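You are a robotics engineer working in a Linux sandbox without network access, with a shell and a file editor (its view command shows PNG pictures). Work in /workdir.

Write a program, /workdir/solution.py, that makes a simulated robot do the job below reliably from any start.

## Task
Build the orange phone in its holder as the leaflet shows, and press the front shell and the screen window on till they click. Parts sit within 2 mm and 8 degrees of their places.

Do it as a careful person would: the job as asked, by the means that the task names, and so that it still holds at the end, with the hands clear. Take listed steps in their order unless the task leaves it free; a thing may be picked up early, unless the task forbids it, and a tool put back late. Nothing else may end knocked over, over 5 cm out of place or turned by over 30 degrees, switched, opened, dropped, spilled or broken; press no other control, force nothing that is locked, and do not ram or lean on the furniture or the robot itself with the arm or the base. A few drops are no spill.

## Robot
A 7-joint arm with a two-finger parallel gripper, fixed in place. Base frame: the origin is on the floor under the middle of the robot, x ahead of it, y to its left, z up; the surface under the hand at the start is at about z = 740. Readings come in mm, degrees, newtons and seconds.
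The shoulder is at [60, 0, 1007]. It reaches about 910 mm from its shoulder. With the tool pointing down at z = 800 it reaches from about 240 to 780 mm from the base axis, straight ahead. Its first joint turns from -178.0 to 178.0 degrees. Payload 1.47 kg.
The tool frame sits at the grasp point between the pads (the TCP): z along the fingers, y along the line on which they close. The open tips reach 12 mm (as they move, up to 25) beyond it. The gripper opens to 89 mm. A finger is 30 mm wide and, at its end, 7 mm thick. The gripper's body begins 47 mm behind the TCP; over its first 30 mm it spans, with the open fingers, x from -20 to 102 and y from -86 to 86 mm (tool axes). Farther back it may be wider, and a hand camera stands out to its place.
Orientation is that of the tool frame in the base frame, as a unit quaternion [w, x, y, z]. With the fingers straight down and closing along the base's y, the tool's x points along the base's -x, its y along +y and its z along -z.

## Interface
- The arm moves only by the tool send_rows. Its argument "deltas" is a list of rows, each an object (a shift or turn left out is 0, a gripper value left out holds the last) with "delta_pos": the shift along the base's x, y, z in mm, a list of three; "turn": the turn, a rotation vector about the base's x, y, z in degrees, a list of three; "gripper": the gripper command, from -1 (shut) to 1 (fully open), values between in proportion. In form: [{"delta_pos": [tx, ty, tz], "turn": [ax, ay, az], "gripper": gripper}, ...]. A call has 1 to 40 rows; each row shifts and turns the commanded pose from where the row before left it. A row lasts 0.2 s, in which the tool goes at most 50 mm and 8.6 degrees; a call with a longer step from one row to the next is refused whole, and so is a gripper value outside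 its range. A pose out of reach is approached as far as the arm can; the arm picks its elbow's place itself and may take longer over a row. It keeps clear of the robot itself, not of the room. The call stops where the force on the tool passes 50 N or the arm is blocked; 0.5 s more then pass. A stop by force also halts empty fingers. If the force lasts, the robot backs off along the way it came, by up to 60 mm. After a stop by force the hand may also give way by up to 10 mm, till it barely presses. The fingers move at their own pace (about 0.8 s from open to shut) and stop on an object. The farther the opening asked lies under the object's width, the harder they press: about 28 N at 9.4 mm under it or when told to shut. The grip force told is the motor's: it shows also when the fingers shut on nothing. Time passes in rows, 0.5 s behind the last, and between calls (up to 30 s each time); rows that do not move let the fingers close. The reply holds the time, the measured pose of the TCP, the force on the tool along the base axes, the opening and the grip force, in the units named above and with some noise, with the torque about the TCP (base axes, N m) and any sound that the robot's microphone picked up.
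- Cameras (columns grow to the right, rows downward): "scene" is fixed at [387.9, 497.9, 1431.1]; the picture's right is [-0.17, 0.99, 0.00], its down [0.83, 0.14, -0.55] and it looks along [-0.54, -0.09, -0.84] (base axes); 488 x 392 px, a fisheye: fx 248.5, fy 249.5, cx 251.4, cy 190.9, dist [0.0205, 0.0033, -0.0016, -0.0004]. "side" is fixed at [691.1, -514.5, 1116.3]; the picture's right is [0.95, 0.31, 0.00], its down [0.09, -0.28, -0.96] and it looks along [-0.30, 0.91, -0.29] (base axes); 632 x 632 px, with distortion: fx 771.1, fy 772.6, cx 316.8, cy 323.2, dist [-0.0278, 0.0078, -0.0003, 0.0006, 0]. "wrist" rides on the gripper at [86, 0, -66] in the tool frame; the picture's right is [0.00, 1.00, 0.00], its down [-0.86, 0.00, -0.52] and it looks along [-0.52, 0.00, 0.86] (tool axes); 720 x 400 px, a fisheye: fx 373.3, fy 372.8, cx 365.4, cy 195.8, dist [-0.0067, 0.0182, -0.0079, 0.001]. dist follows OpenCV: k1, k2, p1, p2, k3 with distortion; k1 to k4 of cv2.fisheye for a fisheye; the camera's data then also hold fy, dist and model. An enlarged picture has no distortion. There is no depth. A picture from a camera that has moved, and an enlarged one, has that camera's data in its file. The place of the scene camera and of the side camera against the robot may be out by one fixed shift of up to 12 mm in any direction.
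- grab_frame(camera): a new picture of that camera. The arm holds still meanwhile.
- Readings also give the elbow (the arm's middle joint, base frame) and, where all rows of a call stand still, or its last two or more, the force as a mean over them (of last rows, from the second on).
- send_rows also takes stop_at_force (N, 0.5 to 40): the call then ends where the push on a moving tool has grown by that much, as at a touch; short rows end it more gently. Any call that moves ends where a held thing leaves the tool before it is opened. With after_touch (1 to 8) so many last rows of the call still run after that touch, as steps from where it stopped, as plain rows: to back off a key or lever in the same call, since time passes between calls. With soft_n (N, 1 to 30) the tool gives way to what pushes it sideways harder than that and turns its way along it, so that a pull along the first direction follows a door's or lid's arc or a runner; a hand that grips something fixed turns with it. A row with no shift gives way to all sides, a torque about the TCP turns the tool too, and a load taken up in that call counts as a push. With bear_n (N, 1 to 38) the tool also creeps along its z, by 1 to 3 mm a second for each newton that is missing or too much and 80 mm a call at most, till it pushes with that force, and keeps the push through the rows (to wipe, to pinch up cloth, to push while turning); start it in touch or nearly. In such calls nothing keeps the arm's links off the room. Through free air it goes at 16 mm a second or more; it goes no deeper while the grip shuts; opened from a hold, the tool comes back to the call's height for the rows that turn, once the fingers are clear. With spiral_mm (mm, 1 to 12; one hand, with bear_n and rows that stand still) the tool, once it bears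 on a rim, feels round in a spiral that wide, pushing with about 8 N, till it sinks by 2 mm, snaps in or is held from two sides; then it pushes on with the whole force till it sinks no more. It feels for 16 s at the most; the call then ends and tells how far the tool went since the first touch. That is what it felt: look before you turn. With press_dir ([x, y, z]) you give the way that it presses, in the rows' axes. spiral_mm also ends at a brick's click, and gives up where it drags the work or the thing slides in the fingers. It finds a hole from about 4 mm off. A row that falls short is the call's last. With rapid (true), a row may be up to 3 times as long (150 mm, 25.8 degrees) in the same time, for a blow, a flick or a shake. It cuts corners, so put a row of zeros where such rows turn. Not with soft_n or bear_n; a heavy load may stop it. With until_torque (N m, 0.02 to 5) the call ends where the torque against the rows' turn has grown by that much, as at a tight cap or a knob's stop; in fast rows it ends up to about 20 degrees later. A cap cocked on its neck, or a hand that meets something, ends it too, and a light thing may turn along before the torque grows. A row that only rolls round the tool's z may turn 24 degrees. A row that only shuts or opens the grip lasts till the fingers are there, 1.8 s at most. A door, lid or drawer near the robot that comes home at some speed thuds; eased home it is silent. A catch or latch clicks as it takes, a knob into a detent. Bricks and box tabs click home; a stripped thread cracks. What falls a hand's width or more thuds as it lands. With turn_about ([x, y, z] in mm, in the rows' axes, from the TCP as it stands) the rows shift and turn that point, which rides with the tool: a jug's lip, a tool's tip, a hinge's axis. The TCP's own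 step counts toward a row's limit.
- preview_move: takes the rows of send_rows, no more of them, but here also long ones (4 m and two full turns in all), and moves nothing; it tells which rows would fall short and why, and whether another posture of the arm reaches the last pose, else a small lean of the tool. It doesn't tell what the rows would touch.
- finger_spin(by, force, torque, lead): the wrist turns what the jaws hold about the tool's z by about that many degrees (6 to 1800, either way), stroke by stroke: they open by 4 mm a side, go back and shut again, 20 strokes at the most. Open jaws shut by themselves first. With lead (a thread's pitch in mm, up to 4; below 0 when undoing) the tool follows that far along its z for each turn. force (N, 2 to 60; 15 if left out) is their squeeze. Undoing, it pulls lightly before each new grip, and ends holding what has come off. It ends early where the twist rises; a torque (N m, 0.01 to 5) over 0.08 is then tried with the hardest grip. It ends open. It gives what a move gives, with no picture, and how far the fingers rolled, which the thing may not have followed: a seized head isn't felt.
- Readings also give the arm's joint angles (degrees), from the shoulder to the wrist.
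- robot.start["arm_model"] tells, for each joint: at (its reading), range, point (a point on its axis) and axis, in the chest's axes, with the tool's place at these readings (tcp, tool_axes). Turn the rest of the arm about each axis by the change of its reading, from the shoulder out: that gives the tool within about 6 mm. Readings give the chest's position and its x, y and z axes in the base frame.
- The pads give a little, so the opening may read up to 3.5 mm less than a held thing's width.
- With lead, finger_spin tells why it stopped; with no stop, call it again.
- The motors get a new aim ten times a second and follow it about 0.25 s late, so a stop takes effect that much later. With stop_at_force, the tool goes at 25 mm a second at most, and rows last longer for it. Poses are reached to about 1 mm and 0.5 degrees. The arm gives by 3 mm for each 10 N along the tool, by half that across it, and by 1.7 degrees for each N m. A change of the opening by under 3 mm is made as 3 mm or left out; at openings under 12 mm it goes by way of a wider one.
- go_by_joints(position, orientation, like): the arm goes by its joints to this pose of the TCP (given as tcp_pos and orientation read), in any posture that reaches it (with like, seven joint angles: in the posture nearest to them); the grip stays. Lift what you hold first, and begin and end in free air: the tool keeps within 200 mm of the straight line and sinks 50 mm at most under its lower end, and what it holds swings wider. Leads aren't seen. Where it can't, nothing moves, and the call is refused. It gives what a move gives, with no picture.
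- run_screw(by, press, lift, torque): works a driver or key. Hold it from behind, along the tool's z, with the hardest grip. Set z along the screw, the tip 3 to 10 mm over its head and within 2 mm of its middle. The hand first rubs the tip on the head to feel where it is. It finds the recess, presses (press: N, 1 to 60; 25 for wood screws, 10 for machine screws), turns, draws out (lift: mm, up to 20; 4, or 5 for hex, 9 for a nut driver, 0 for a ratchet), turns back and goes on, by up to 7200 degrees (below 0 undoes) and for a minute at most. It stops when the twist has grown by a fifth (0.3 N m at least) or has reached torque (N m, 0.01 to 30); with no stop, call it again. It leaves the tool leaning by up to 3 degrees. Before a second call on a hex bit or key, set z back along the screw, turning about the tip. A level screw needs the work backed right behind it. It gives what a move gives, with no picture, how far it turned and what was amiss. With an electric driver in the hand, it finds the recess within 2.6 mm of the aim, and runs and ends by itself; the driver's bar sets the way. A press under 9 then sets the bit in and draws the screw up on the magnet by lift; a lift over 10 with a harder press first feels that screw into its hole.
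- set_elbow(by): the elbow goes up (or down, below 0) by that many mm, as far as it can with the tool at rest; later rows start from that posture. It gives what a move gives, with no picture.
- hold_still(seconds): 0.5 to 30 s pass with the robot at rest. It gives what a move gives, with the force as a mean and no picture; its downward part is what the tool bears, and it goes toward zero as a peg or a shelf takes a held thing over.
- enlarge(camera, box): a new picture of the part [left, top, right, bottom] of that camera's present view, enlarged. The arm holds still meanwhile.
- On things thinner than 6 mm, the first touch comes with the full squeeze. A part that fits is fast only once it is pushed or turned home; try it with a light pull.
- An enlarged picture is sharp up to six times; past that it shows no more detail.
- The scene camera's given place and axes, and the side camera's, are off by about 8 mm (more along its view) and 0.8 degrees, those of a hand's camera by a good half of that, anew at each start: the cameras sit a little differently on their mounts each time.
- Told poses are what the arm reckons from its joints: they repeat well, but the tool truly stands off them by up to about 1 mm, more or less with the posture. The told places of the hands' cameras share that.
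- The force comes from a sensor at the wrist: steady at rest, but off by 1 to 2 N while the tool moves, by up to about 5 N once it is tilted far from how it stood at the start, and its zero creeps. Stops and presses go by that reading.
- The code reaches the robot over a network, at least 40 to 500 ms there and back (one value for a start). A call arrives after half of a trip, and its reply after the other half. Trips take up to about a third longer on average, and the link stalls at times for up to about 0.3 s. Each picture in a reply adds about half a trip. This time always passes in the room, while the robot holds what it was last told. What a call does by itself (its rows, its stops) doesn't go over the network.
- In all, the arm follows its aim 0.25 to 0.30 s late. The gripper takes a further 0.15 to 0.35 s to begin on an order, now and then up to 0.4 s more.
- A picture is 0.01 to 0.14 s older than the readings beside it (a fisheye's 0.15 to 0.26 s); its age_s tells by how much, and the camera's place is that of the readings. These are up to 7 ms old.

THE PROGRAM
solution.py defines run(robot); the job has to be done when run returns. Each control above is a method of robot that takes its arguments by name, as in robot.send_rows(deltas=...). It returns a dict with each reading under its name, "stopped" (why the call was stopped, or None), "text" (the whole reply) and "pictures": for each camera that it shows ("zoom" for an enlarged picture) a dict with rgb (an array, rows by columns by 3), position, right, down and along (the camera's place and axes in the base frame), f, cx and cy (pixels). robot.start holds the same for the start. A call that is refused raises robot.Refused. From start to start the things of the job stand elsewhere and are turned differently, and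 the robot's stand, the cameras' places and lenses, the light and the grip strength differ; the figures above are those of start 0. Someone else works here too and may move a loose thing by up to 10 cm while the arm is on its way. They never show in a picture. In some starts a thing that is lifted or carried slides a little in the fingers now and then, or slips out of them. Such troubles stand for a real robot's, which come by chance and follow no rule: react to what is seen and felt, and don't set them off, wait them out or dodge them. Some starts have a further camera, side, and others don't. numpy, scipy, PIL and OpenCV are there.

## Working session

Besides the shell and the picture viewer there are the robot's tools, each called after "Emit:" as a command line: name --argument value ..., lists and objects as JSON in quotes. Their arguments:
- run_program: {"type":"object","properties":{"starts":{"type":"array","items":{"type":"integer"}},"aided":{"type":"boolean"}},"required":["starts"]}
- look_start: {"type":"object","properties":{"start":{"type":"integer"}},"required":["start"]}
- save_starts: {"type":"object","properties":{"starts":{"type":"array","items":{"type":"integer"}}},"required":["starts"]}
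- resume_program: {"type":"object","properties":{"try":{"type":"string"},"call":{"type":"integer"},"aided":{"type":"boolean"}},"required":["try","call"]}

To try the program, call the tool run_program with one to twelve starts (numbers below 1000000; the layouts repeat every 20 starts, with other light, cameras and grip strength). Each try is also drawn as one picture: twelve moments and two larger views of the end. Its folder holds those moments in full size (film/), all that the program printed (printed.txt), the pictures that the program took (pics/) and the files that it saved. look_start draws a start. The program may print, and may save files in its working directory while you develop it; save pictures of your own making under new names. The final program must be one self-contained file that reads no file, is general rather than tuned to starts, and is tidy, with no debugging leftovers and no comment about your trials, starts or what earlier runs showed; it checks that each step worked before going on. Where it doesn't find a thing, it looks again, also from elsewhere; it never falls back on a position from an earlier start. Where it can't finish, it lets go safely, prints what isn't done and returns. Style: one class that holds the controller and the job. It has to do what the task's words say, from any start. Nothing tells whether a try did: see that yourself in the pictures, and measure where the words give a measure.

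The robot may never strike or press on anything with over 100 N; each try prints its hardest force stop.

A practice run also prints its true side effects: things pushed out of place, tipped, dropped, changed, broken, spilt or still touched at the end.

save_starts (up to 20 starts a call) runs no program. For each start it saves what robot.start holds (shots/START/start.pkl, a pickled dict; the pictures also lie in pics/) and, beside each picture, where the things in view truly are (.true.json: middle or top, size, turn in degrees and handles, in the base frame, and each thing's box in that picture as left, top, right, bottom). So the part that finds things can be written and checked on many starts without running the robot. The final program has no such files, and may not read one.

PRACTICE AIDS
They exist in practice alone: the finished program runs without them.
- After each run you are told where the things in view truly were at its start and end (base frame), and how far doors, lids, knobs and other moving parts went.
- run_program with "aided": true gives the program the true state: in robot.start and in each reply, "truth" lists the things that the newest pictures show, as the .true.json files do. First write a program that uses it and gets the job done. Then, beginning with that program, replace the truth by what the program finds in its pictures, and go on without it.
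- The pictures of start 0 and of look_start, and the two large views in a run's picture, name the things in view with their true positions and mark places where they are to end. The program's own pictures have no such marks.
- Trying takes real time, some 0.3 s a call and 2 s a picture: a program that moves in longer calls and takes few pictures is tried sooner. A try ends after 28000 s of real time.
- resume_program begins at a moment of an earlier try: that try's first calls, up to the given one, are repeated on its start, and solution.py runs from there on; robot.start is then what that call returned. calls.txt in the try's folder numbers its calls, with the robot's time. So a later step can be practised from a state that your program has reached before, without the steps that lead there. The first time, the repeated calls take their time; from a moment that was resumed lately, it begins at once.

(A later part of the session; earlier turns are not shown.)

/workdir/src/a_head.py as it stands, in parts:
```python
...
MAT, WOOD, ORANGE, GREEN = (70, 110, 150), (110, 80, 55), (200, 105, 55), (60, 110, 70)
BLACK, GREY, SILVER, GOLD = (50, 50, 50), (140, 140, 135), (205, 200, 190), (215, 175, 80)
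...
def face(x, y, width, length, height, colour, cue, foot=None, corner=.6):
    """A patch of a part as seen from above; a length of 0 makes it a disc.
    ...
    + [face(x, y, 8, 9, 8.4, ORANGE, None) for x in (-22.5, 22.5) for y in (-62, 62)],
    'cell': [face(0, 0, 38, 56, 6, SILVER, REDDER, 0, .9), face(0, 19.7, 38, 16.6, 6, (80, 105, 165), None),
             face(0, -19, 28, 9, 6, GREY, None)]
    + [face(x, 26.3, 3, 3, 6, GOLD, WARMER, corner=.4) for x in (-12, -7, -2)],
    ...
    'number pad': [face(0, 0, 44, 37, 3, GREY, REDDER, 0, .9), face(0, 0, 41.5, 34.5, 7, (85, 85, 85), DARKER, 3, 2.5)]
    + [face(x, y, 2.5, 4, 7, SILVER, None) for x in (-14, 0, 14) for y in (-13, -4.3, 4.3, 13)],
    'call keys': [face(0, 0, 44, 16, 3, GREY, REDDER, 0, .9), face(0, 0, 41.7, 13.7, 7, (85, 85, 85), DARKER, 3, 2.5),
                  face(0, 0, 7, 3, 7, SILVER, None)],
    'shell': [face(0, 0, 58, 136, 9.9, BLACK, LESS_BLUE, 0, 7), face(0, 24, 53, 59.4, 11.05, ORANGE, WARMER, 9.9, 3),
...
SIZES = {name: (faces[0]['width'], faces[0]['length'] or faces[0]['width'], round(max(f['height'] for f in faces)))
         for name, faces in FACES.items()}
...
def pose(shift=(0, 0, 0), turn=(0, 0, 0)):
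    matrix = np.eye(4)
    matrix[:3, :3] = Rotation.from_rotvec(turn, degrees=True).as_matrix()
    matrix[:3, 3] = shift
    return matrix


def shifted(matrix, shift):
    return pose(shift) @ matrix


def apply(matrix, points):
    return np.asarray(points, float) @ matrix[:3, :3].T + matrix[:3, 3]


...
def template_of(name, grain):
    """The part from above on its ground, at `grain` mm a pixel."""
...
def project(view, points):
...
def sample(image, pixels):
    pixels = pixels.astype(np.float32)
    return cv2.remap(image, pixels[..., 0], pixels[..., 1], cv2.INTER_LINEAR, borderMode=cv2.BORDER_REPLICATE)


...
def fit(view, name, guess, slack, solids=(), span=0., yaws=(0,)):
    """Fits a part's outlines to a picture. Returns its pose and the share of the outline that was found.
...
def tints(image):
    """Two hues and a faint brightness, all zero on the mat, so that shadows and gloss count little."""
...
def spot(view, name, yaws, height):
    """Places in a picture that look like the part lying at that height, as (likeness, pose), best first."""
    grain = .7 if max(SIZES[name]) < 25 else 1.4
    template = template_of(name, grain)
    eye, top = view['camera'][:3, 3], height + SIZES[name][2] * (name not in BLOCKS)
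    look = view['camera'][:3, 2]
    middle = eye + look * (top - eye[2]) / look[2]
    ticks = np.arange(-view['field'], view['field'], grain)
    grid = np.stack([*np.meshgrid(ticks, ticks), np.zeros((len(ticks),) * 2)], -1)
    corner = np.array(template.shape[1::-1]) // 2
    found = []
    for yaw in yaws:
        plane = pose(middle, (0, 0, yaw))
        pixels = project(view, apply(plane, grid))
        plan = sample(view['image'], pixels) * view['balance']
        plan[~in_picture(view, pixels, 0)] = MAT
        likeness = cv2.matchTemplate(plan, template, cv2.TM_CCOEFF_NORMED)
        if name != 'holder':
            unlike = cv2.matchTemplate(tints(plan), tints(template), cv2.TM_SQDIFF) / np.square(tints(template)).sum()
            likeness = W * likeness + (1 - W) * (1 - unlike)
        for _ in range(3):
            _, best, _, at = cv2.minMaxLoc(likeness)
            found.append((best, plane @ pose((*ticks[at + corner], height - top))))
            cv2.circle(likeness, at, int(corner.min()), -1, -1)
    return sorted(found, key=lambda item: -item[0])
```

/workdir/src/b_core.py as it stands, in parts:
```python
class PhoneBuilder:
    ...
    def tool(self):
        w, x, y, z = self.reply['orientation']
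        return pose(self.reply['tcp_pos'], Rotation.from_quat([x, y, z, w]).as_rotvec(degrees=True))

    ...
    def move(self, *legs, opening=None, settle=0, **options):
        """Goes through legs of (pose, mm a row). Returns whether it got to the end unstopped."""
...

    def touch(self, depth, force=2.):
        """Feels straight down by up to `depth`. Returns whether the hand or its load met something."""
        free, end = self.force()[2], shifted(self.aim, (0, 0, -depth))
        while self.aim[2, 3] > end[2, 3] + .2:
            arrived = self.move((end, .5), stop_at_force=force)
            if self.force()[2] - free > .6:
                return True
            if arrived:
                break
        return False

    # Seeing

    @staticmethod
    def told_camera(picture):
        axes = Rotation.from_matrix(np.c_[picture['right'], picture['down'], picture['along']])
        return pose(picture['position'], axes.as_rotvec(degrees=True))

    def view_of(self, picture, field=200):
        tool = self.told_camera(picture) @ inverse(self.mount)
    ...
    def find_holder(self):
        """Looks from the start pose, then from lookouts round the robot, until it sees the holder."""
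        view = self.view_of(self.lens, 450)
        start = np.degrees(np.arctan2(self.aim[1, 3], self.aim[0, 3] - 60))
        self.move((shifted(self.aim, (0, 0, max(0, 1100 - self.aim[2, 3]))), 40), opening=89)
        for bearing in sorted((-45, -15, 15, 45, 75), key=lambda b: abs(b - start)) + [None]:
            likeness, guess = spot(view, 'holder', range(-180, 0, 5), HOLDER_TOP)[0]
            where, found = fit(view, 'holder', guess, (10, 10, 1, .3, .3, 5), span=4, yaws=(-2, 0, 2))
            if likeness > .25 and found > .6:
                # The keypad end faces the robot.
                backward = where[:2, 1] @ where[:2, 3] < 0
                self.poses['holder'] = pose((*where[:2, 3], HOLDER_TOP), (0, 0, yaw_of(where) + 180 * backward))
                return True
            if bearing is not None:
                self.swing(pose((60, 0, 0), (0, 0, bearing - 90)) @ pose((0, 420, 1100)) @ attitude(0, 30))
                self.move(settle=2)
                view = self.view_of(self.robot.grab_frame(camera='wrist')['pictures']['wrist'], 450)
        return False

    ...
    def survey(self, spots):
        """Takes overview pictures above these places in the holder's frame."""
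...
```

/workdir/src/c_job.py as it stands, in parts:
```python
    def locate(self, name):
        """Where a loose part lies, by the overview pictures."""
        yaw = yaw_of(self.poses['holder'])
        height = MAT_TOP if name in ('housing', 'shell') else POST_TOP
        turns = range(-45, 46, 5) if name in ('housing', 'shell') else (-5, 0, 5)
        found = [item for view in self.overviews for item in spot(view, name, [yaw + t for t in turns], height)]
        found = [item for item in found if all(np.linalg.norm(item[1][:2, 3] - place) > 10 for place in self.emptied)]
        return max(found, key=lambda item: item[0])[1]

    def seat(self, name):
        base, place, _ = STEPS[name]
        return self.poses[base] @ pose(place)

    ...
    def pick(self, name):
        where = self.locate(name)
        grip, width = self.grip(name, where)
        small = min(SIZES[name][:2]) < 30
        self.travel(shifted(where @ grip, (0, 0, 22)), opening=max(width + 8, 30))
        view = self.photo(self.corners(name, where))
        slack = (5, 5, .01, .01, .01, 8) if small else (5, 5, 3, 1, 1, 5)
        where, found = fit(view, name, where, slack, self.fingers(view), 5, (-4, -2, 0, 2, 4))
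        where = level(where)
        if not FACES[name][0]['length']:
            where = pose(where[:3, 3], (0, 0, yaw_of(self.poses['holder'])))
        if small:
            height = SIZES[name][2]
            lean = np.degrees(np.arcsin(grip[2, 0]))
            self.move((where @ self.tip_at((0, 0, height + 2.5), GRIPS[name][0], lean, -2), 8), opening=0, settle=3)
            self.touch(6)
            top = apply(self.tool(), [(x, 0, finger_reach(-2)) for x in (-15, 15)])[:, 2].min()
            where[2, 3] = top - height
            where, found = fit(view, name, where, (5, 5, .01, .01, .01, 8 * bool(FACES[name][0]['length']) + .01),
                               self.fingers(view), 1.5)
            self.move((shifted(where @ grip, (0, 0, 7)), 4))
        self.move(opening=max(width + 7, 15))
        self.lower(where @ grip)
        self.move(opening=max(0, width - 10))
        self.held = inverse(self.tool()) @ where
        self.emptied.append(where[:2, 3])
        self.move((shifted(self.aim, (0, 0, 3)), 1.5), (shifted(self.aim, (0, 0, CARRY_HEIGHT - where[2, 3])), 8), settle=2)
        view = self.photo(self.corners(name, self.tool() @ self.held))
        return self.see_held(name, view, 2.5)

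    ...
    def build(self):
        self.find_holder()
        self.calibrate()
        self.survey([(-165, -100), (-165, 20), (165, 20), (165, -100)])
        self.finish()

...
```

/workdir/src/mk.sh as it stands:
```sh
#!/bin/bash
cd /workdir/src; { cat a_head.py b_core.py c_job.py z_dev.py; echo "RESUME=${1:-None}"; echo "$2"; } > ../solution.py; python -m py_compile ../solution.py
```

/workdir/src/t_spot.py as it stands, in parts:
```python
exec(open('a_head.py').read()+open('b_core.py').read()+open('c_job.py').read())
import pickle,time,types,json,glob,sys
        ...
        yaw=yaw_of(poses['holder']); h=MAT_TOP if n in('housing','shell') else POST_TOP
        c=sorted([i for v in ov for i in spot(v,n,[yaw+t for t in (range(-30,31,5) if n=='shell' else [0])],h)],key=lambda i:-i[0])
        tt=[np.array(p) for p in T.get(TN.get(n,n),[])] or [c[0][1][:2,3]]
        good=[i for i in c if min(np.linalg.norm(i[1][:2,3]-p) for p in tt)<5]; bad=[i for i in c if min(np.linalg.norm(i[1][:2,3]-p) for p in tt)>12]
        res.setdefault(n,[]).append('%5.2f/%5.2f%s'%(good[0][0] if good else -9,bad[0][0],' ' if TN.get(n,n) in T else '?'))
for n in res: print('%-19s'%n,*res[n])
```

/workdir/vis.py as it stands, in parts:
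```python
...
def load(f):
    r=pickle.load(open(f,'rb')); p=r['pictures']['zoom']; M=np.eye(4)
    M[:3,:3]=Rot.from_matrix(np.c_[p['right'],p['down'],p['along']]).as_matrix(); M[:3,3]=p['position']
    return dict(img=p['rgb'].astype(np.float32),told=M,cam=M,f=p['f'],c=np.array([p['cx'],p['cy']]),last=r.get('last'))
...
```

View /workdir/v/a.png

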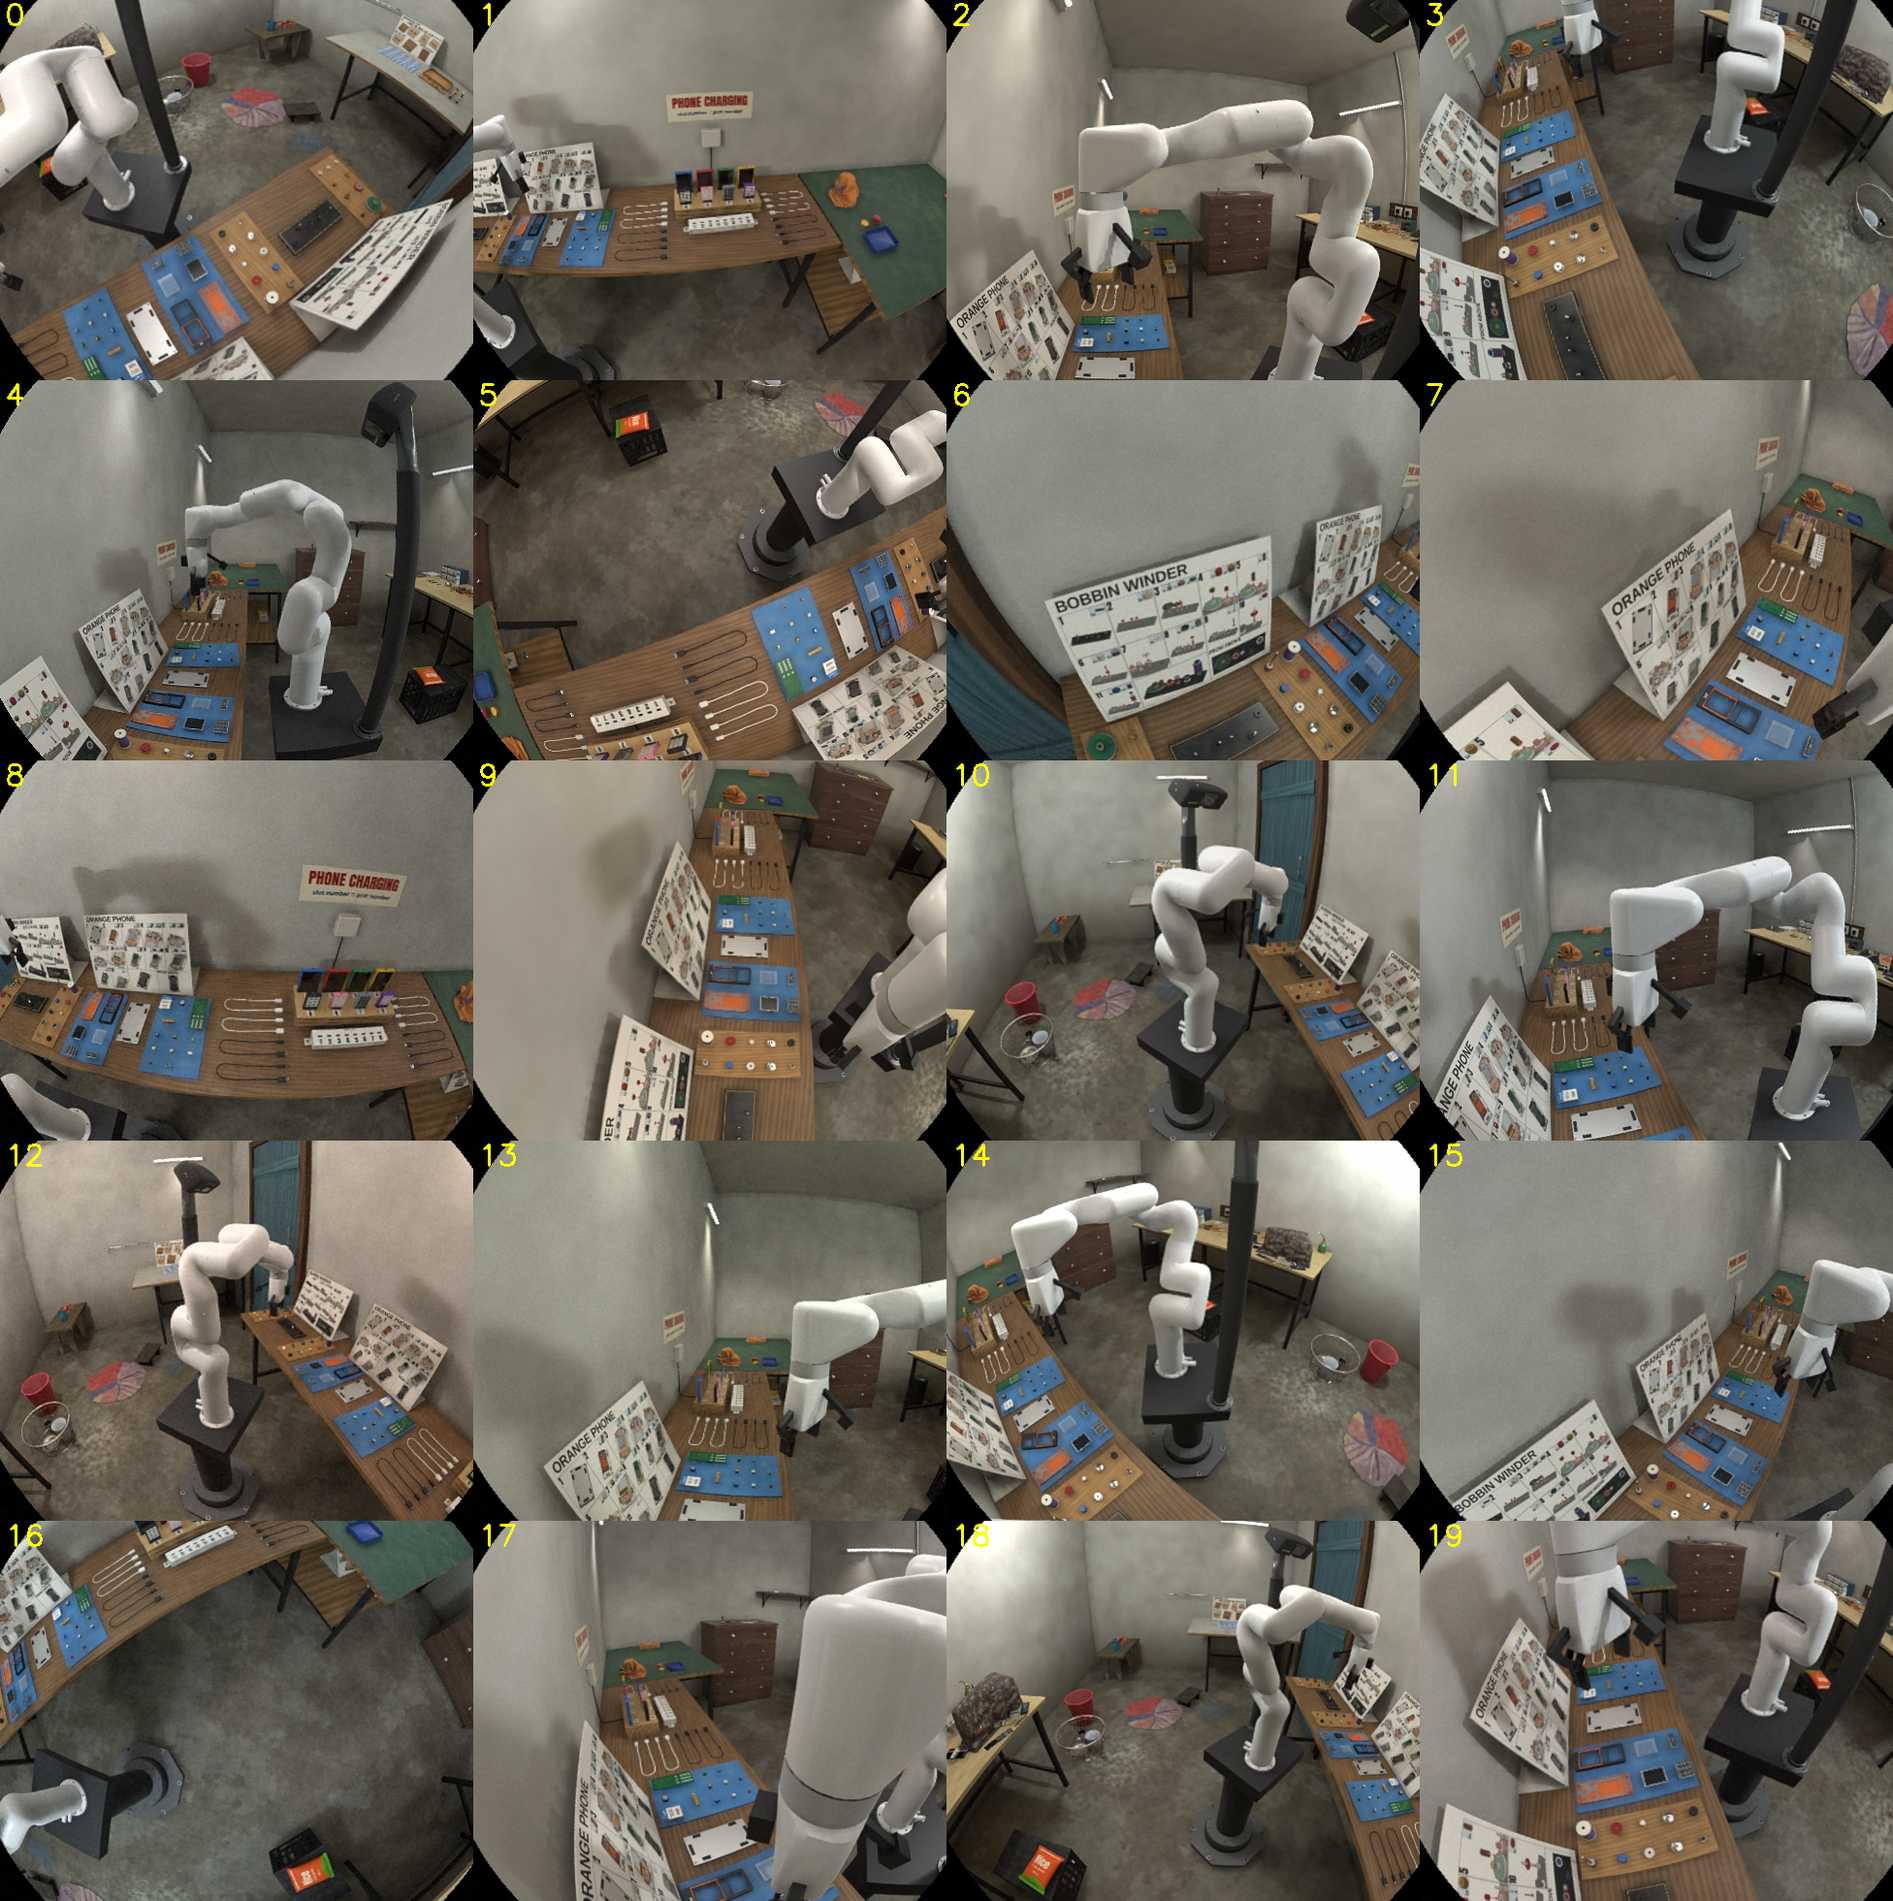

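```bash
cd /workdir/src; cat > t_look.py <<'E'
exec(open('a_head.py').read())
import pickle,json,glob,sys
TN={'housing':'rear housing','cell':'phone cell','motor':'vibrator motor','camera':'rear camera','left diode':'torch diode','right diode':'torch diode','mouthpiece':'mouthpiece capsule','aerial':'aerial strip','board':'main board','screen':'phone screen','call keys':'call key strip'}
rows=[]
for n in ('number pad','call keys','cell'):
  row=[]
  for r,N in [('011',3)]+[('012',k) for k in (2,4,6,8,10)]:
    ov=pickle.load(open('../runs/%s_start%d/survey.pkl'%(r,N),'rb'))[0]
    T={}
    for f in glob.glob('../shots/%d/pics/*.true.json'%N):
        for t in json.load(open(f))['things']: T[t['name']]=t
    t=T[TN.get(n,n)]; v=ov[0] if n!='cell' else ov[-2]; v['image']=v['image'].astype(np.float32)
    c=v['image'][::4,::4].reshape(-1,3); m=c[c[:,2]>1.5*c[:,0]+10]; bal=(MAT/np.median(m,0)).astype(np.float32)
    ti=np.arange(-35,35,.25); g=np.stack([*np.meshgrid(ti,-ti),np.zeros((280,280))],-1)
    row.append(sample(v['image'],project(v,apply(pose((*t['centre'][:2],753+SIZES[n][2]),(0,0,t['yaw'])),g)))*bal)
  te=template_of(n,.25)[::-1]; im=np.zeros((280,280,3),np.float32); h,w=te.shape[:2]; im[140-h//2:140-h//2+h,140-w//2:140-w//2+w]=te
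  rows.append(np.hstack(row+[im]))
cv2.imwrite('../v/a.png',np.vstack(rows)[:,:,::-1].clip(0,255).astype(np.uint8))
E
python t_look.py; python -c "
import pickle; s=pickle.load(open('../shots/3/start.pkl','rb')); print(s['arm_model'])"
```

```text
{'at': [93.25, -34.5, -59.94, 120.92, -29.9, 79.6, -135.77], 'range': [[-175.0, 175.0], [-116.0, 118.0], [-175.0, 175.0], [-3.0, 181.0], [-175.0, 175.0], [-95.0, 178.0], [-175.0, 175.0]], 'point': [[60.0, 0.0, 0.0], [60.0, 0.0, 0.0], [69.4, -165.7, 241.5], [113.5, -141.5, 256.4], [390.5, 74.3, 260.8], [390.5, 74.3, 260.8], [445.0, 127.4, 163.8]], 'axis': [[0.0, 0.0, 1.0], [-0.9984, -0.0566, 0.0], [0.0321, -0.5655, 0.8241], [-0.5405, 0.6837, 0.4902], [0.7047, 0.6862, -0.1801], [-0.6977, 0.7164, -0.0001], [0.0004, 0.0002, -1.0]], 'slides': [False, False, False, False, False, False, False], 'tcp': [445.1, 127.4, 14.0], 'tool_axes': [[-1.0, -0.0001, -0.0004], [-0.0001, 1.0, 0.0002], [0.0004, 0.0002, -1.0]]}
```

View /workdir/v/a.png

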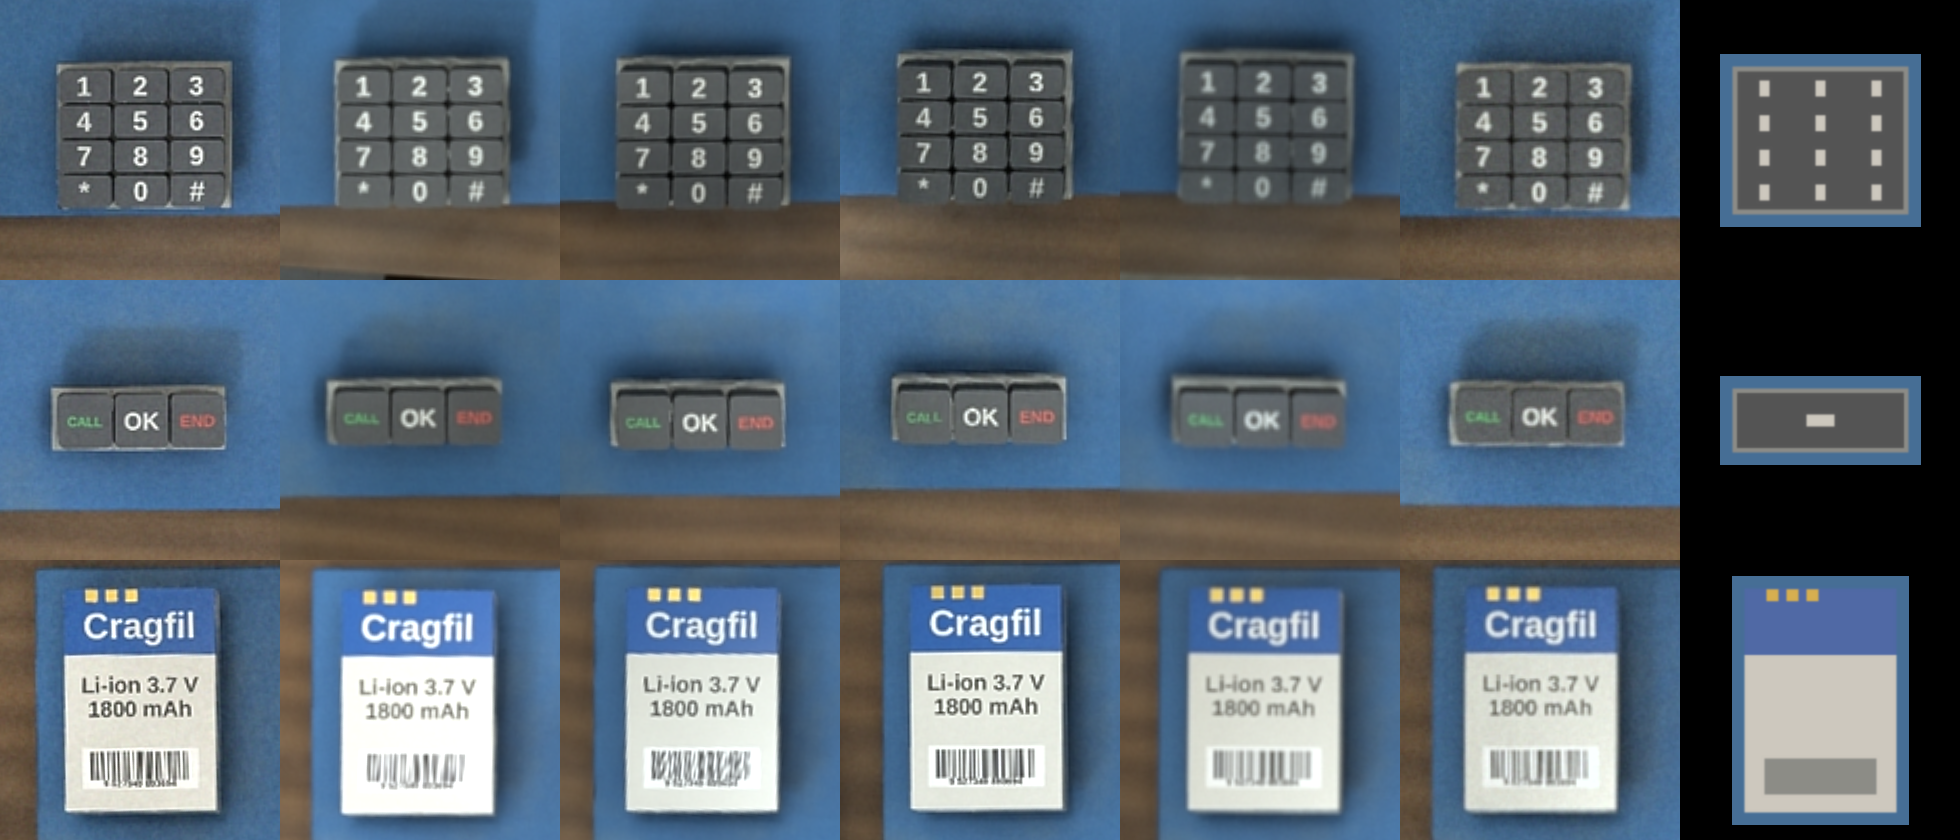

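```bash
cd /workdir/src; python - <<'E'
s=open('a_head.py').read()
s=s.replace("""face(0, 19.7, 38, 16.6, 6, (80, 105, 165), None),
             face(0, -19, 28, 9, 6, GREY, None)]""","""face(0, 19.7, 38, 16.6, 6, (55, 90, 165), None),
             face(0, 18.5, 27, 5.5, 6, (150, 165, 200), None), face(0, -17, 24, 8, 6, GREY, None)]
    + [face(0, y, 27, 3.6, 6, GREY, None) for y in (3.7, -2.4)]""")
s=s.replace("""    + [face(x, y, 2.5, 4, 7, SILVER, None) for x in (-14, 0, 14) for y in (-13, -4.3, 4.3, 13)],""",
"""    + [face(x, y, 2.5, 4, 7, SILVER, None) for x in (-14, 0, 14) for y in (-13, -4.3, 4.3, 13)]
    + [face(x, 0, .7, 34.5, 7, BLACK, None) for x in (-7, 7)] + [face(0, y, 41.5, .7, 7, BLACK, None) for y in (-8.65, 0, 8.65)],""")
s=s.replace("""                  face(0, 0, 7, 3, 7, SILVER, None)],""","""                  face(0, 0, 7.5, 3.4, 7, SILVER, None), face(-14, 0, 9, 2.6, 7, (85, 140, 95), None),
                  face(14, 0, 9, 2.6, 7, (160, 90, 85), None)],""")
s=s.replace("""        likeness = cv2.matchTemplate(plan, template, cv2.TM_CCOEFF_NORMED)
        if name != 'holder':
""","""        likeness = cv2.matchTemplate(plan, template, cv2.TM_CCOEFF_NORMED)
        if name != 'holder':
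            if MODE==1: likeness = cv2.matchTemplate(plan[...,0], template[...,0], cv2.TM_CCOEFF_NORMED)
            if MODE==2:
                def fine(image): 
                    g=np.log(image@np.float32([.6,.4,0])+10); return cv2.GaussianBlur(g,(0,0),.6)-cv2.GaussianBlur(g,(0,0),2.5)
                likeness = cv2.matchTemplate(fine(plan), fine(template), cv2.TM_CCOEFF_NORMED)
""")
open('a_head.py','w').write(s)
s=open('t_spot.py').read()
s=s.replace("else .4\n","else .4\nMODE=int(sys.argv[2])\n").replace("(range(-30,31,5) if n=='shell' else [0])","(range(0,360,5) if n=='shell' and N==14 else (-4,0,4,15) if n=='housing' else (-4,0,4) if max(SIZES[n])>30 else [0])")
open('t_spot.py','w').write(s)
E
python t_spot.py 0.4 1 & python t_spot.py 0.4 2 > /tmp/o0; wait; cat /tmp/o0
```

```text
housing              0.85/ 0.68   0.85/ 0.67   0.82/ 0.68   0.80/ 0.70   0.88/ 0.65   0.83/ 0.64   0.86/ 0.69 
cell                 0.89/ 0.75   0.90/ 0.78   0.91/ 0.78   0.89/ 0.78   0.91/ 0.76   0.93/ 0.75   0.91/ 0.77 
motor                0.68/ 0.32   0.83/ 0.34   0.85/ 0.37   0.70/ 0.34   0.84/ 0.33   0.85/ 0.29   0.80/ 0.32 
ringer               0.95/ 0.62   0.94/ 0.57   0.96/ 0.62   0.96/ 0.60   0.95/ 0.59   0.95/ 0.67   0.96/ 0.63 
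earphone connector   0.92/ 0.54   0.92/ 0.55   0.92/ 0.55   0.93/ 0.55   0.94/ 0.57   0.91/ 0.57   0.92/ 0.57 
camera               0.93/ 0.86   0.95/ 0.87   0.95/ 0.86   0.94/ 0.86   0.95/ 0.87   0.95/ 0.88   0.94/ 0.86 
left diode           0.97/ 0.82   0.97/ 0.85   0.96/ 0.85   0.97/ 0.82   0.97/ 0.87   0.97/ 0.86   0.97/ 0.85 
mouthpiece           0.89/ 0.78   0.93/ 0.78   0.90/ 0.79   0.88/ 0.78   0.91/ 0.78   0.94/ 0.77   0.91/ 0.78 
charging connector   0.93/ 0.71   0.94/ 0.75   0.95/ 0.69   0.93/ 0.71   0.96/ 0.76   0.96/ 0.76   0.94/ 0.74 
aerial               0.94/ 0.84   0.96/ 0.70   0.97/ 0.81   0.97/ 0.71   0.96/ 0.77   0.97/ 0.84   0.93/ 0.75 
board                0.86/ 0.48   0.88/ 0.53   0.90/ 0.50   0.89/ 0.51   0.91/ 0.49   0.92/ 0.50   0.91/ 0.59 
earpiece             0.94/ 0.64   0.92/ 0.67   0.89/ 0.67   0.92/ 0.67   0.90/ 0.68   0.93/ 0.68   0.92/ 0.66 
screen               0.87/ 0.67   0.84/ 0.68   0.73/ 0.68   0.74/ 0.67   0.80/ 0.68   0.89/ 0.70   0.85/ 0.68 
number pad           0.78/ 0.65   0.73/ 0.69   0.69/ 0.64   0.66/ 0.66   0.74/ 0.69   0.80/ 0.64   0.75/ 0.66 
call keys            0.83/ 0.65   0.80/ 0.65   0.80/ 0.66   0.76/ 0.65   0.80/ 0.67   0.84/ 0.66   0.86/ 0.66 
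shell                0.78/ 0.33?  0.77/ 0.34?  0.76/ 0.36?  0.72/ 0.36?  0.80/ 0.35?  0.75/ 0.33?  0.67/ 0.59?
window               0.87/ 0.58?  0.87/ 0.47?  0.86/ 0.59?  0.86/ 0.56?  0.91/ 0.53?  0.87/ 0.54?  0.82/ 0.51?
housing              0.68/ 0.66   0.67/ 0.65   0.63/ 0.67   0.65/ 0.65   0.70/ 0.67   0.64/ 0.64   0.68/ 0.67 
cell                 0.86/ 0.64   0.86/ 0.67   0.86/ 0.66   0.86/ 0.65   0.87/ 0.65   0.90/ 0.64   0.87/ 0.69 
motor                0.58/ 0.22   0.75/ 0.28   0.78/ 0.30   0.60/ 0.26   0.74/ 0.28   0.78/ 0.21   0.70/ 0.23 
ringer               0.90/ 0.46   0.88/ 0.47   0.92/ 0.49   0.92/ 0.48   0.89/ 0.50   0.90/ 0.50   0.91/ 0.48 
earphone connector   0.89/ 0.40   0.88/ 0.40   0.87/ 0.42   0.90/ 0.42   0.91/ 0.43   0.86/ 0.44   0.89/ 0.43 
camera               0.91/ 0.72   0.90/ 0.77   0.93/ 0.72   0.90/ 0.72   0.91/ 0.77   0.93/ 0.78   0.89/ 0.76 
left diode           0.94/ 0.64   0.96/ 0.68   0.93/ 0.66   0.95/ 0.63   0.95/ 0.71   0.96/ 0.69   0.94/ 0.67 
mouthpiece           0.85/ 0.64   0.90/ 0.65   0.86/ 0.67   0.82/ 0.64   0.88/ 0.66   0.92/ 0.65   0.87/ 0.65 
charging connector   0.90/ 0.71   0.91/ 0.74   0.91/ 0.68   0.90/ 0.70   0.94/ 0.75   0.93/ 0.75   0.90/ 0.72 
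aerial               0.92/ 0.81   0.95/ 0.76   0.96/ 0.77   0.95/ 0.74   0.95/ 0.72   0.96/ 0.82   0.92/ 0.68 
board                0.86/ 0.48   0.88/ 0.50   0.88/ 0.50   0.89/ 0.49   0.91/ 0.49   0.91/ 0.49   0.90/ 0.55 
earpiece             0.94/ 0.64   0.91/ 0.67   0.88/ 0.67   0.91/ 0.67   0.90/ 0.69   0.92/ 0.68   0.91/ 0.65 
screen               0.88/ 0.63   0.87/ 0.59   0.80/ 0.58   0.80/ 0.63   0.85/ 0.58   0.88/ 0.62   0.86/ 0.60 
number pad           0.80/ 0.68   0.74/ 0.72   0.70/ 0.66   0.68/ 0.69   0.73/ 0.71   0.82/ 0.67   0.76/ 0.68 
call keys            0.73/ 0.71   0.75/ 0.69   0.72/ 0.66   0.69/ 0.66   0.73/ 0.69   0.78/ 0.68   0.77/ 0.68 
shell                0.64/ 0.35?  0.63/ 0.36?  0.66/ 0.34?  0.62/ 0.37?  0.67/ 0.36?  0.65/ 0.35?  0.55/ 0.53?
window               0.85/ 0.68?  0.86/ 0.59?  0.84/ 0.66?  0.84/ 0.62?  0.88/ 0.59?  0.85/ 0.64?  0.85/ 0.59?
```

```bash
cd /workdir/src; python - <<'E'
s=open('a_head.py').read()
i=s.index("        likeness = cv2.matchTemplate(plan, template"); j=s.index("        for _ in range(3):\n            _, best")
s=s[:i]+"""        pattern = cv2.matchTemplate(plan[..., 0], template[..., 0], cv2.TM_CCOEFF_NORMED)
        unlike = cv2.matchTemplate(tints(plan), tints(template), cv2.TM_SQDIFF) / np.square(tints(template)).sum()
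        likeness = .45 * pattern + .55 * (1 - unlike)
"""+s[j:]
open('a_head.py','w').write(s)
s=open('b_core.py').read()
i=s.index("    def touch(self"); j=s.index("    # Seeing")
s=s[:i]+'''    def touch(self, depth, force=3.):
        """Feels straight down by up to `depth`. Returns whether the hand or its load met something."""
        start = self.aim
        if self.move((shifted(start, (0, 0, -depth)), .5), stop_at_force=force):
            return False
        self.aim = shifted(start, (0, 0, self.tool()[2, 3] - start[2, 3]))
        return True

'''+s[j:]
open('b_core.py','w').write(s)
s=open('c_job.py').read()
i=s.index("        turns = range(-45"); j=s.index("    def seat(")
s=s[:i]+'''        turns = range(0, 360, 6) if name in ('housing', 'shell') else (-5, 0, 5)
        found = [(*item, view) for view in self.overviews for item in spot(view, name, [yaw + t for t in turns], height)]
        found = [item for item in found if all(np.linalg.norm(item[1][:2, 3] - place) > 10 for place in self.emptied)]
        checked = []
        for likeness, guess, view in sorted(found, key=lambda item: -item[0])[:12]:
            where, share = _fit(view, name, guess, (3, 3, .01, .01, .01, 4), span=1.5, yaws=(-3, 0, 3))
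            checked.append((likeness + share / 2, where))
        return max(checked, key=lambda item: item[0])[1]

'''+s[j:]
s=s.replace("[(-165, -100), (-165, 20), (165, 20), (165, -100)]","[(-165, -110), (-165, 20), (165, 20), (165, -110)]")
open('c_job.py','w').write(s)
s=open('t_spot.py').read()
s=s.replace("c=sorted([i for v in ov for i in spot(","c=sorted([(*i,v) for v in ov for i in spot(").replace("        tt=[","        c=sorted([(l+f/2,w) for l,g,v in c[:16] for w,f in [fit(v,n,g,(3,3,.01,.01,.01,4),span=1.5,yaws=(-3,0,3))]],key=lambda i:-i[0])\n        tt=[").replace("bad[0][0]","bad[0][0] if bad else -9").replace("MODE=int(sys.argv[2])\n","")
open('t_spot.py','w').write(s)
E
cat t_holder.py; python t_spot.py & python t_holder.py > /tmp/o0; wait; cat /tmp/o0
```

```text
exec(open('a_head.py').read())
import pickle,time
np.set_printoptions(precision=1,suppress=True,linewidth=160)
def mk(p):
    M=np.eye(4); M[:3,:3]=Rotation.from_matrix(np.c_[p['right'],p['down'],p['along']]).as_matrix(); M[:3,3]=p['position']
    return dict(image=p['rgb'].astype(np.float32),camera=M,centre=np.array([p['cx'],p['cy']]),focal=np.array([p['f'],p.get('fy',p['f'])]),fisheye=p['dist'] if p.get('model')=='fisheye' else None,field=450,balance=np.float32(1))
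out={}
for i in range(20):
    s=pickle.load(open(f'../shots/{i}/start.pkl','rb')); v=mk(s['pictures']['wrist']); t=time.time()
    c=spot(v,'holder',range(-180,0,5),750); M,sup=fit(v,'holder',c[0][1],(10,10,1,.3,.3,5),span=4,yaws=(-2,0,2))
    other=[a for a,b in c if np.linalg.norm(b[:2,3]-c[0][1][:2,3])>40][0]
    print(i,round(c[0][0],2),round(other,2),M[:3,3],round(yaw_of(M),1),round(sup,2),'r',round(np.hypot(M[0,3]-60,M[1,3])),round(time.time()-t,1)); out[i]=M
pickle.dump(out,open('holders.pkl','wb'))
housing              1.33/ 0.80   1.34/ 0.72   1.31/ 0.78   1.29/ 0.74   1.37/ 0.77   1.32/ 0.78   1.34/ 0.75 
cell                 1.28/ 0.91   1.19/ 0.92   1.20/ 0.91   1.26/ 0.92   1.20/ 0.96   1.32/ 0.89   1.21/ 0.92 
motor                1.15/ 0.41   1.24/ 0.39   1.23/ 0.44   1.13/ 0.40   1.24/ 0.41   1.27/ 0.37   1.22/ 0.40 
ringer               1.45/ 0.88   1.44/ 0.77   1.46/ 0.74   1.46/ 0.74   1.45/ 0.77   1.45/ 0.90   1.46/ 0.74 
earphone connector   1.38/ 0.71   1.27/ 0.75   1.33/ 0.72   1.42/ 0.72   1.34/ 0.72   1.26/ 0.72   1.37/ 0.75 
camera               1.43/ 1.19   1.45/ 1.12   1.45/ 1.08   1.44/ 1.18   1.45/ 1.13   1.45/ 1.15   1.44/ 1.10 
left diode           1.32/ 1.02   1.34/ 1.10   1.30/ 1.03   1.32/ 1.04   1.31/ 1.10   1.37/ 1.05   1.35/ 1.07 
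mouthpiece           1.28/ 1.04   1.32/ 1.03   1.29/ 1.06   1.27/ 1.05   1.29/ 1.03   1.35/ 1.06   1.28/ 1.07 
charging connector   1.38/ 0.89   1.39/ 0.99   1.35/ 0.90   1.38/ 0.91   1.41/ 0.97   1.40/ 0.98   1.39/ 0.96 
aerial               1.39/ 0.98   1.40/ 0.74   1.44/ 0.98   1.46/ 0.91   1.43/ 0.97   1.45/ 0.98   1.40/ 0.89 
board                1.25/ 0.67   1.23/ 0.72   1.28/ 0.69   1.27/ 0.69   1.26/ 0.64   1.31/ 0.68   1.28/ 0.81 
earpiece             1.42/ 0.92   1.40/ 0.96   1.36/ 0.92   1.39/ 0.93   1.39/ 0.99   1.41/ 0.99   1.40/ 0.93 
screen               1.33/ 0.86   1.26/ 0.83   1.19/ 0.88   1.22/ 0.85   1.07/ 0.81   1.23/ 0.86   1.18/ 0.88 
number pad           1.17/ 0.93   1.03/ 0.95   1.02/ 0.92   0.97/ 0.91   1.14/ 0.90   1.17/ 0.93   1.07/ 0.93 
call keys            1.21/ 0.97   1.17/ 0.93   1.17/ 0.91   1.13/ 0.93   1.16/ 0.95   1.22/ 0.94   1.24/ 0.94 
shell                1.21/ 0.47?  1.18/ 0.43?  1.13/ 0.43?  1.10/ 0.42?  1.16/ 0.44?  1.14/ 0.45?  0.99/ 0.80?
window               1.37/ 0.92?  1.36/ 0.80?  1.36/ 0.94?  1.36/ 0.90?  1.41/ 0.86?  1.37/ 0.89?  1.32/ 0.84?
0 0.94 0.69 [463.9 259.5 748.6] -45.1 0.97 r 480 7.4
1 0.95 0.71 [460.7 259.9 747.1] -45.2 1.0 r 478 7.6
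2 0.96 0.71 [493.9 234.3 749.5] -45.2 0.97 r 493 8.0
3 0.79 0.66 [636.4 299.8 750.2] -44.6 0.85 r 650 7.6
4 0.96 0.71 [464.9 -89.2 748.6] -89.9 0.92 r 415 7.5
5 0.95 0.69 [ 456.6 -147.3  749. ] -90.6 0.99 r 423 7.9
6 0.95 0.73 [ 460.  -185.7  748.8] -89.9 0.92 r 441 7.5
7 0.9 0.7 [640.  228.6 752. ] -44.6 0.8 r 623 7.5
8 0.94 0.7 [460.2 -94.6 749.1] -90.4 0.87 r 411 7.5
9 0.9 0.68 [533.3 252.9 750.2] -45.4 0.93 r 537 7.6
10 0.77 0.66 [638.2 294.5 750. ] -45.6 1.0 r 649 7.6
11 0.93 0.68 [493.1 232.9 747.7] -44.7 0.94 r 492 7.5
12 0.9 0.67 [526.9 337.5 748.6] -44.7 0.99 r 576 7.5
13 0.91 0.67 [564.7 228.7 751.3] -44.9 0.98 r 554 7.9
14 0.94 0.73 [569.4 224.7 748.7] -44.8 0.87 r 557 7.2
15 0.95 0.71 [566.4 154.9 749.1] -45.2 0.77 r 530 7.1
16 0.92 0.66 [526.  331.9 749.2] -45.1 0.96 r 572 7.5
17 0.93 0.71 [532.5 190.4 749.2] -45.4 0.98 r 509 7.2
18 0.94 0.73 [462.2 328.1 749.6] -44.9 0.89 r 519 7.5
19 0.94 0.7 [416.3 303.  750.6] -45.2 0.95 r 468 6.9
```

```bash
cd /workdir/src; sed -i 's/if likeness > .25 and found > .6/if likeness > .7 and found > .6/' b_core.py; python - <<'E'
s=open('c_job.py').read()
s=s.replace("if all(np.linalg.norm(item[1][:2, 3] - place) > 10 for place in self.emptied)]","if all(np.linalg.norm(item[1][:2, 3] - place) > radius for place, radius in self.emptied)]")
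s=s.replace("self.emptied.append(where[:2, 3])","self.emptied.append((where[:2, 3], max(10, min(SIZES[name][:2]) / 2 + 5)))")
open('c_job.py','w').write(s)
E
./mk.sh
```

```text
(no output)
```

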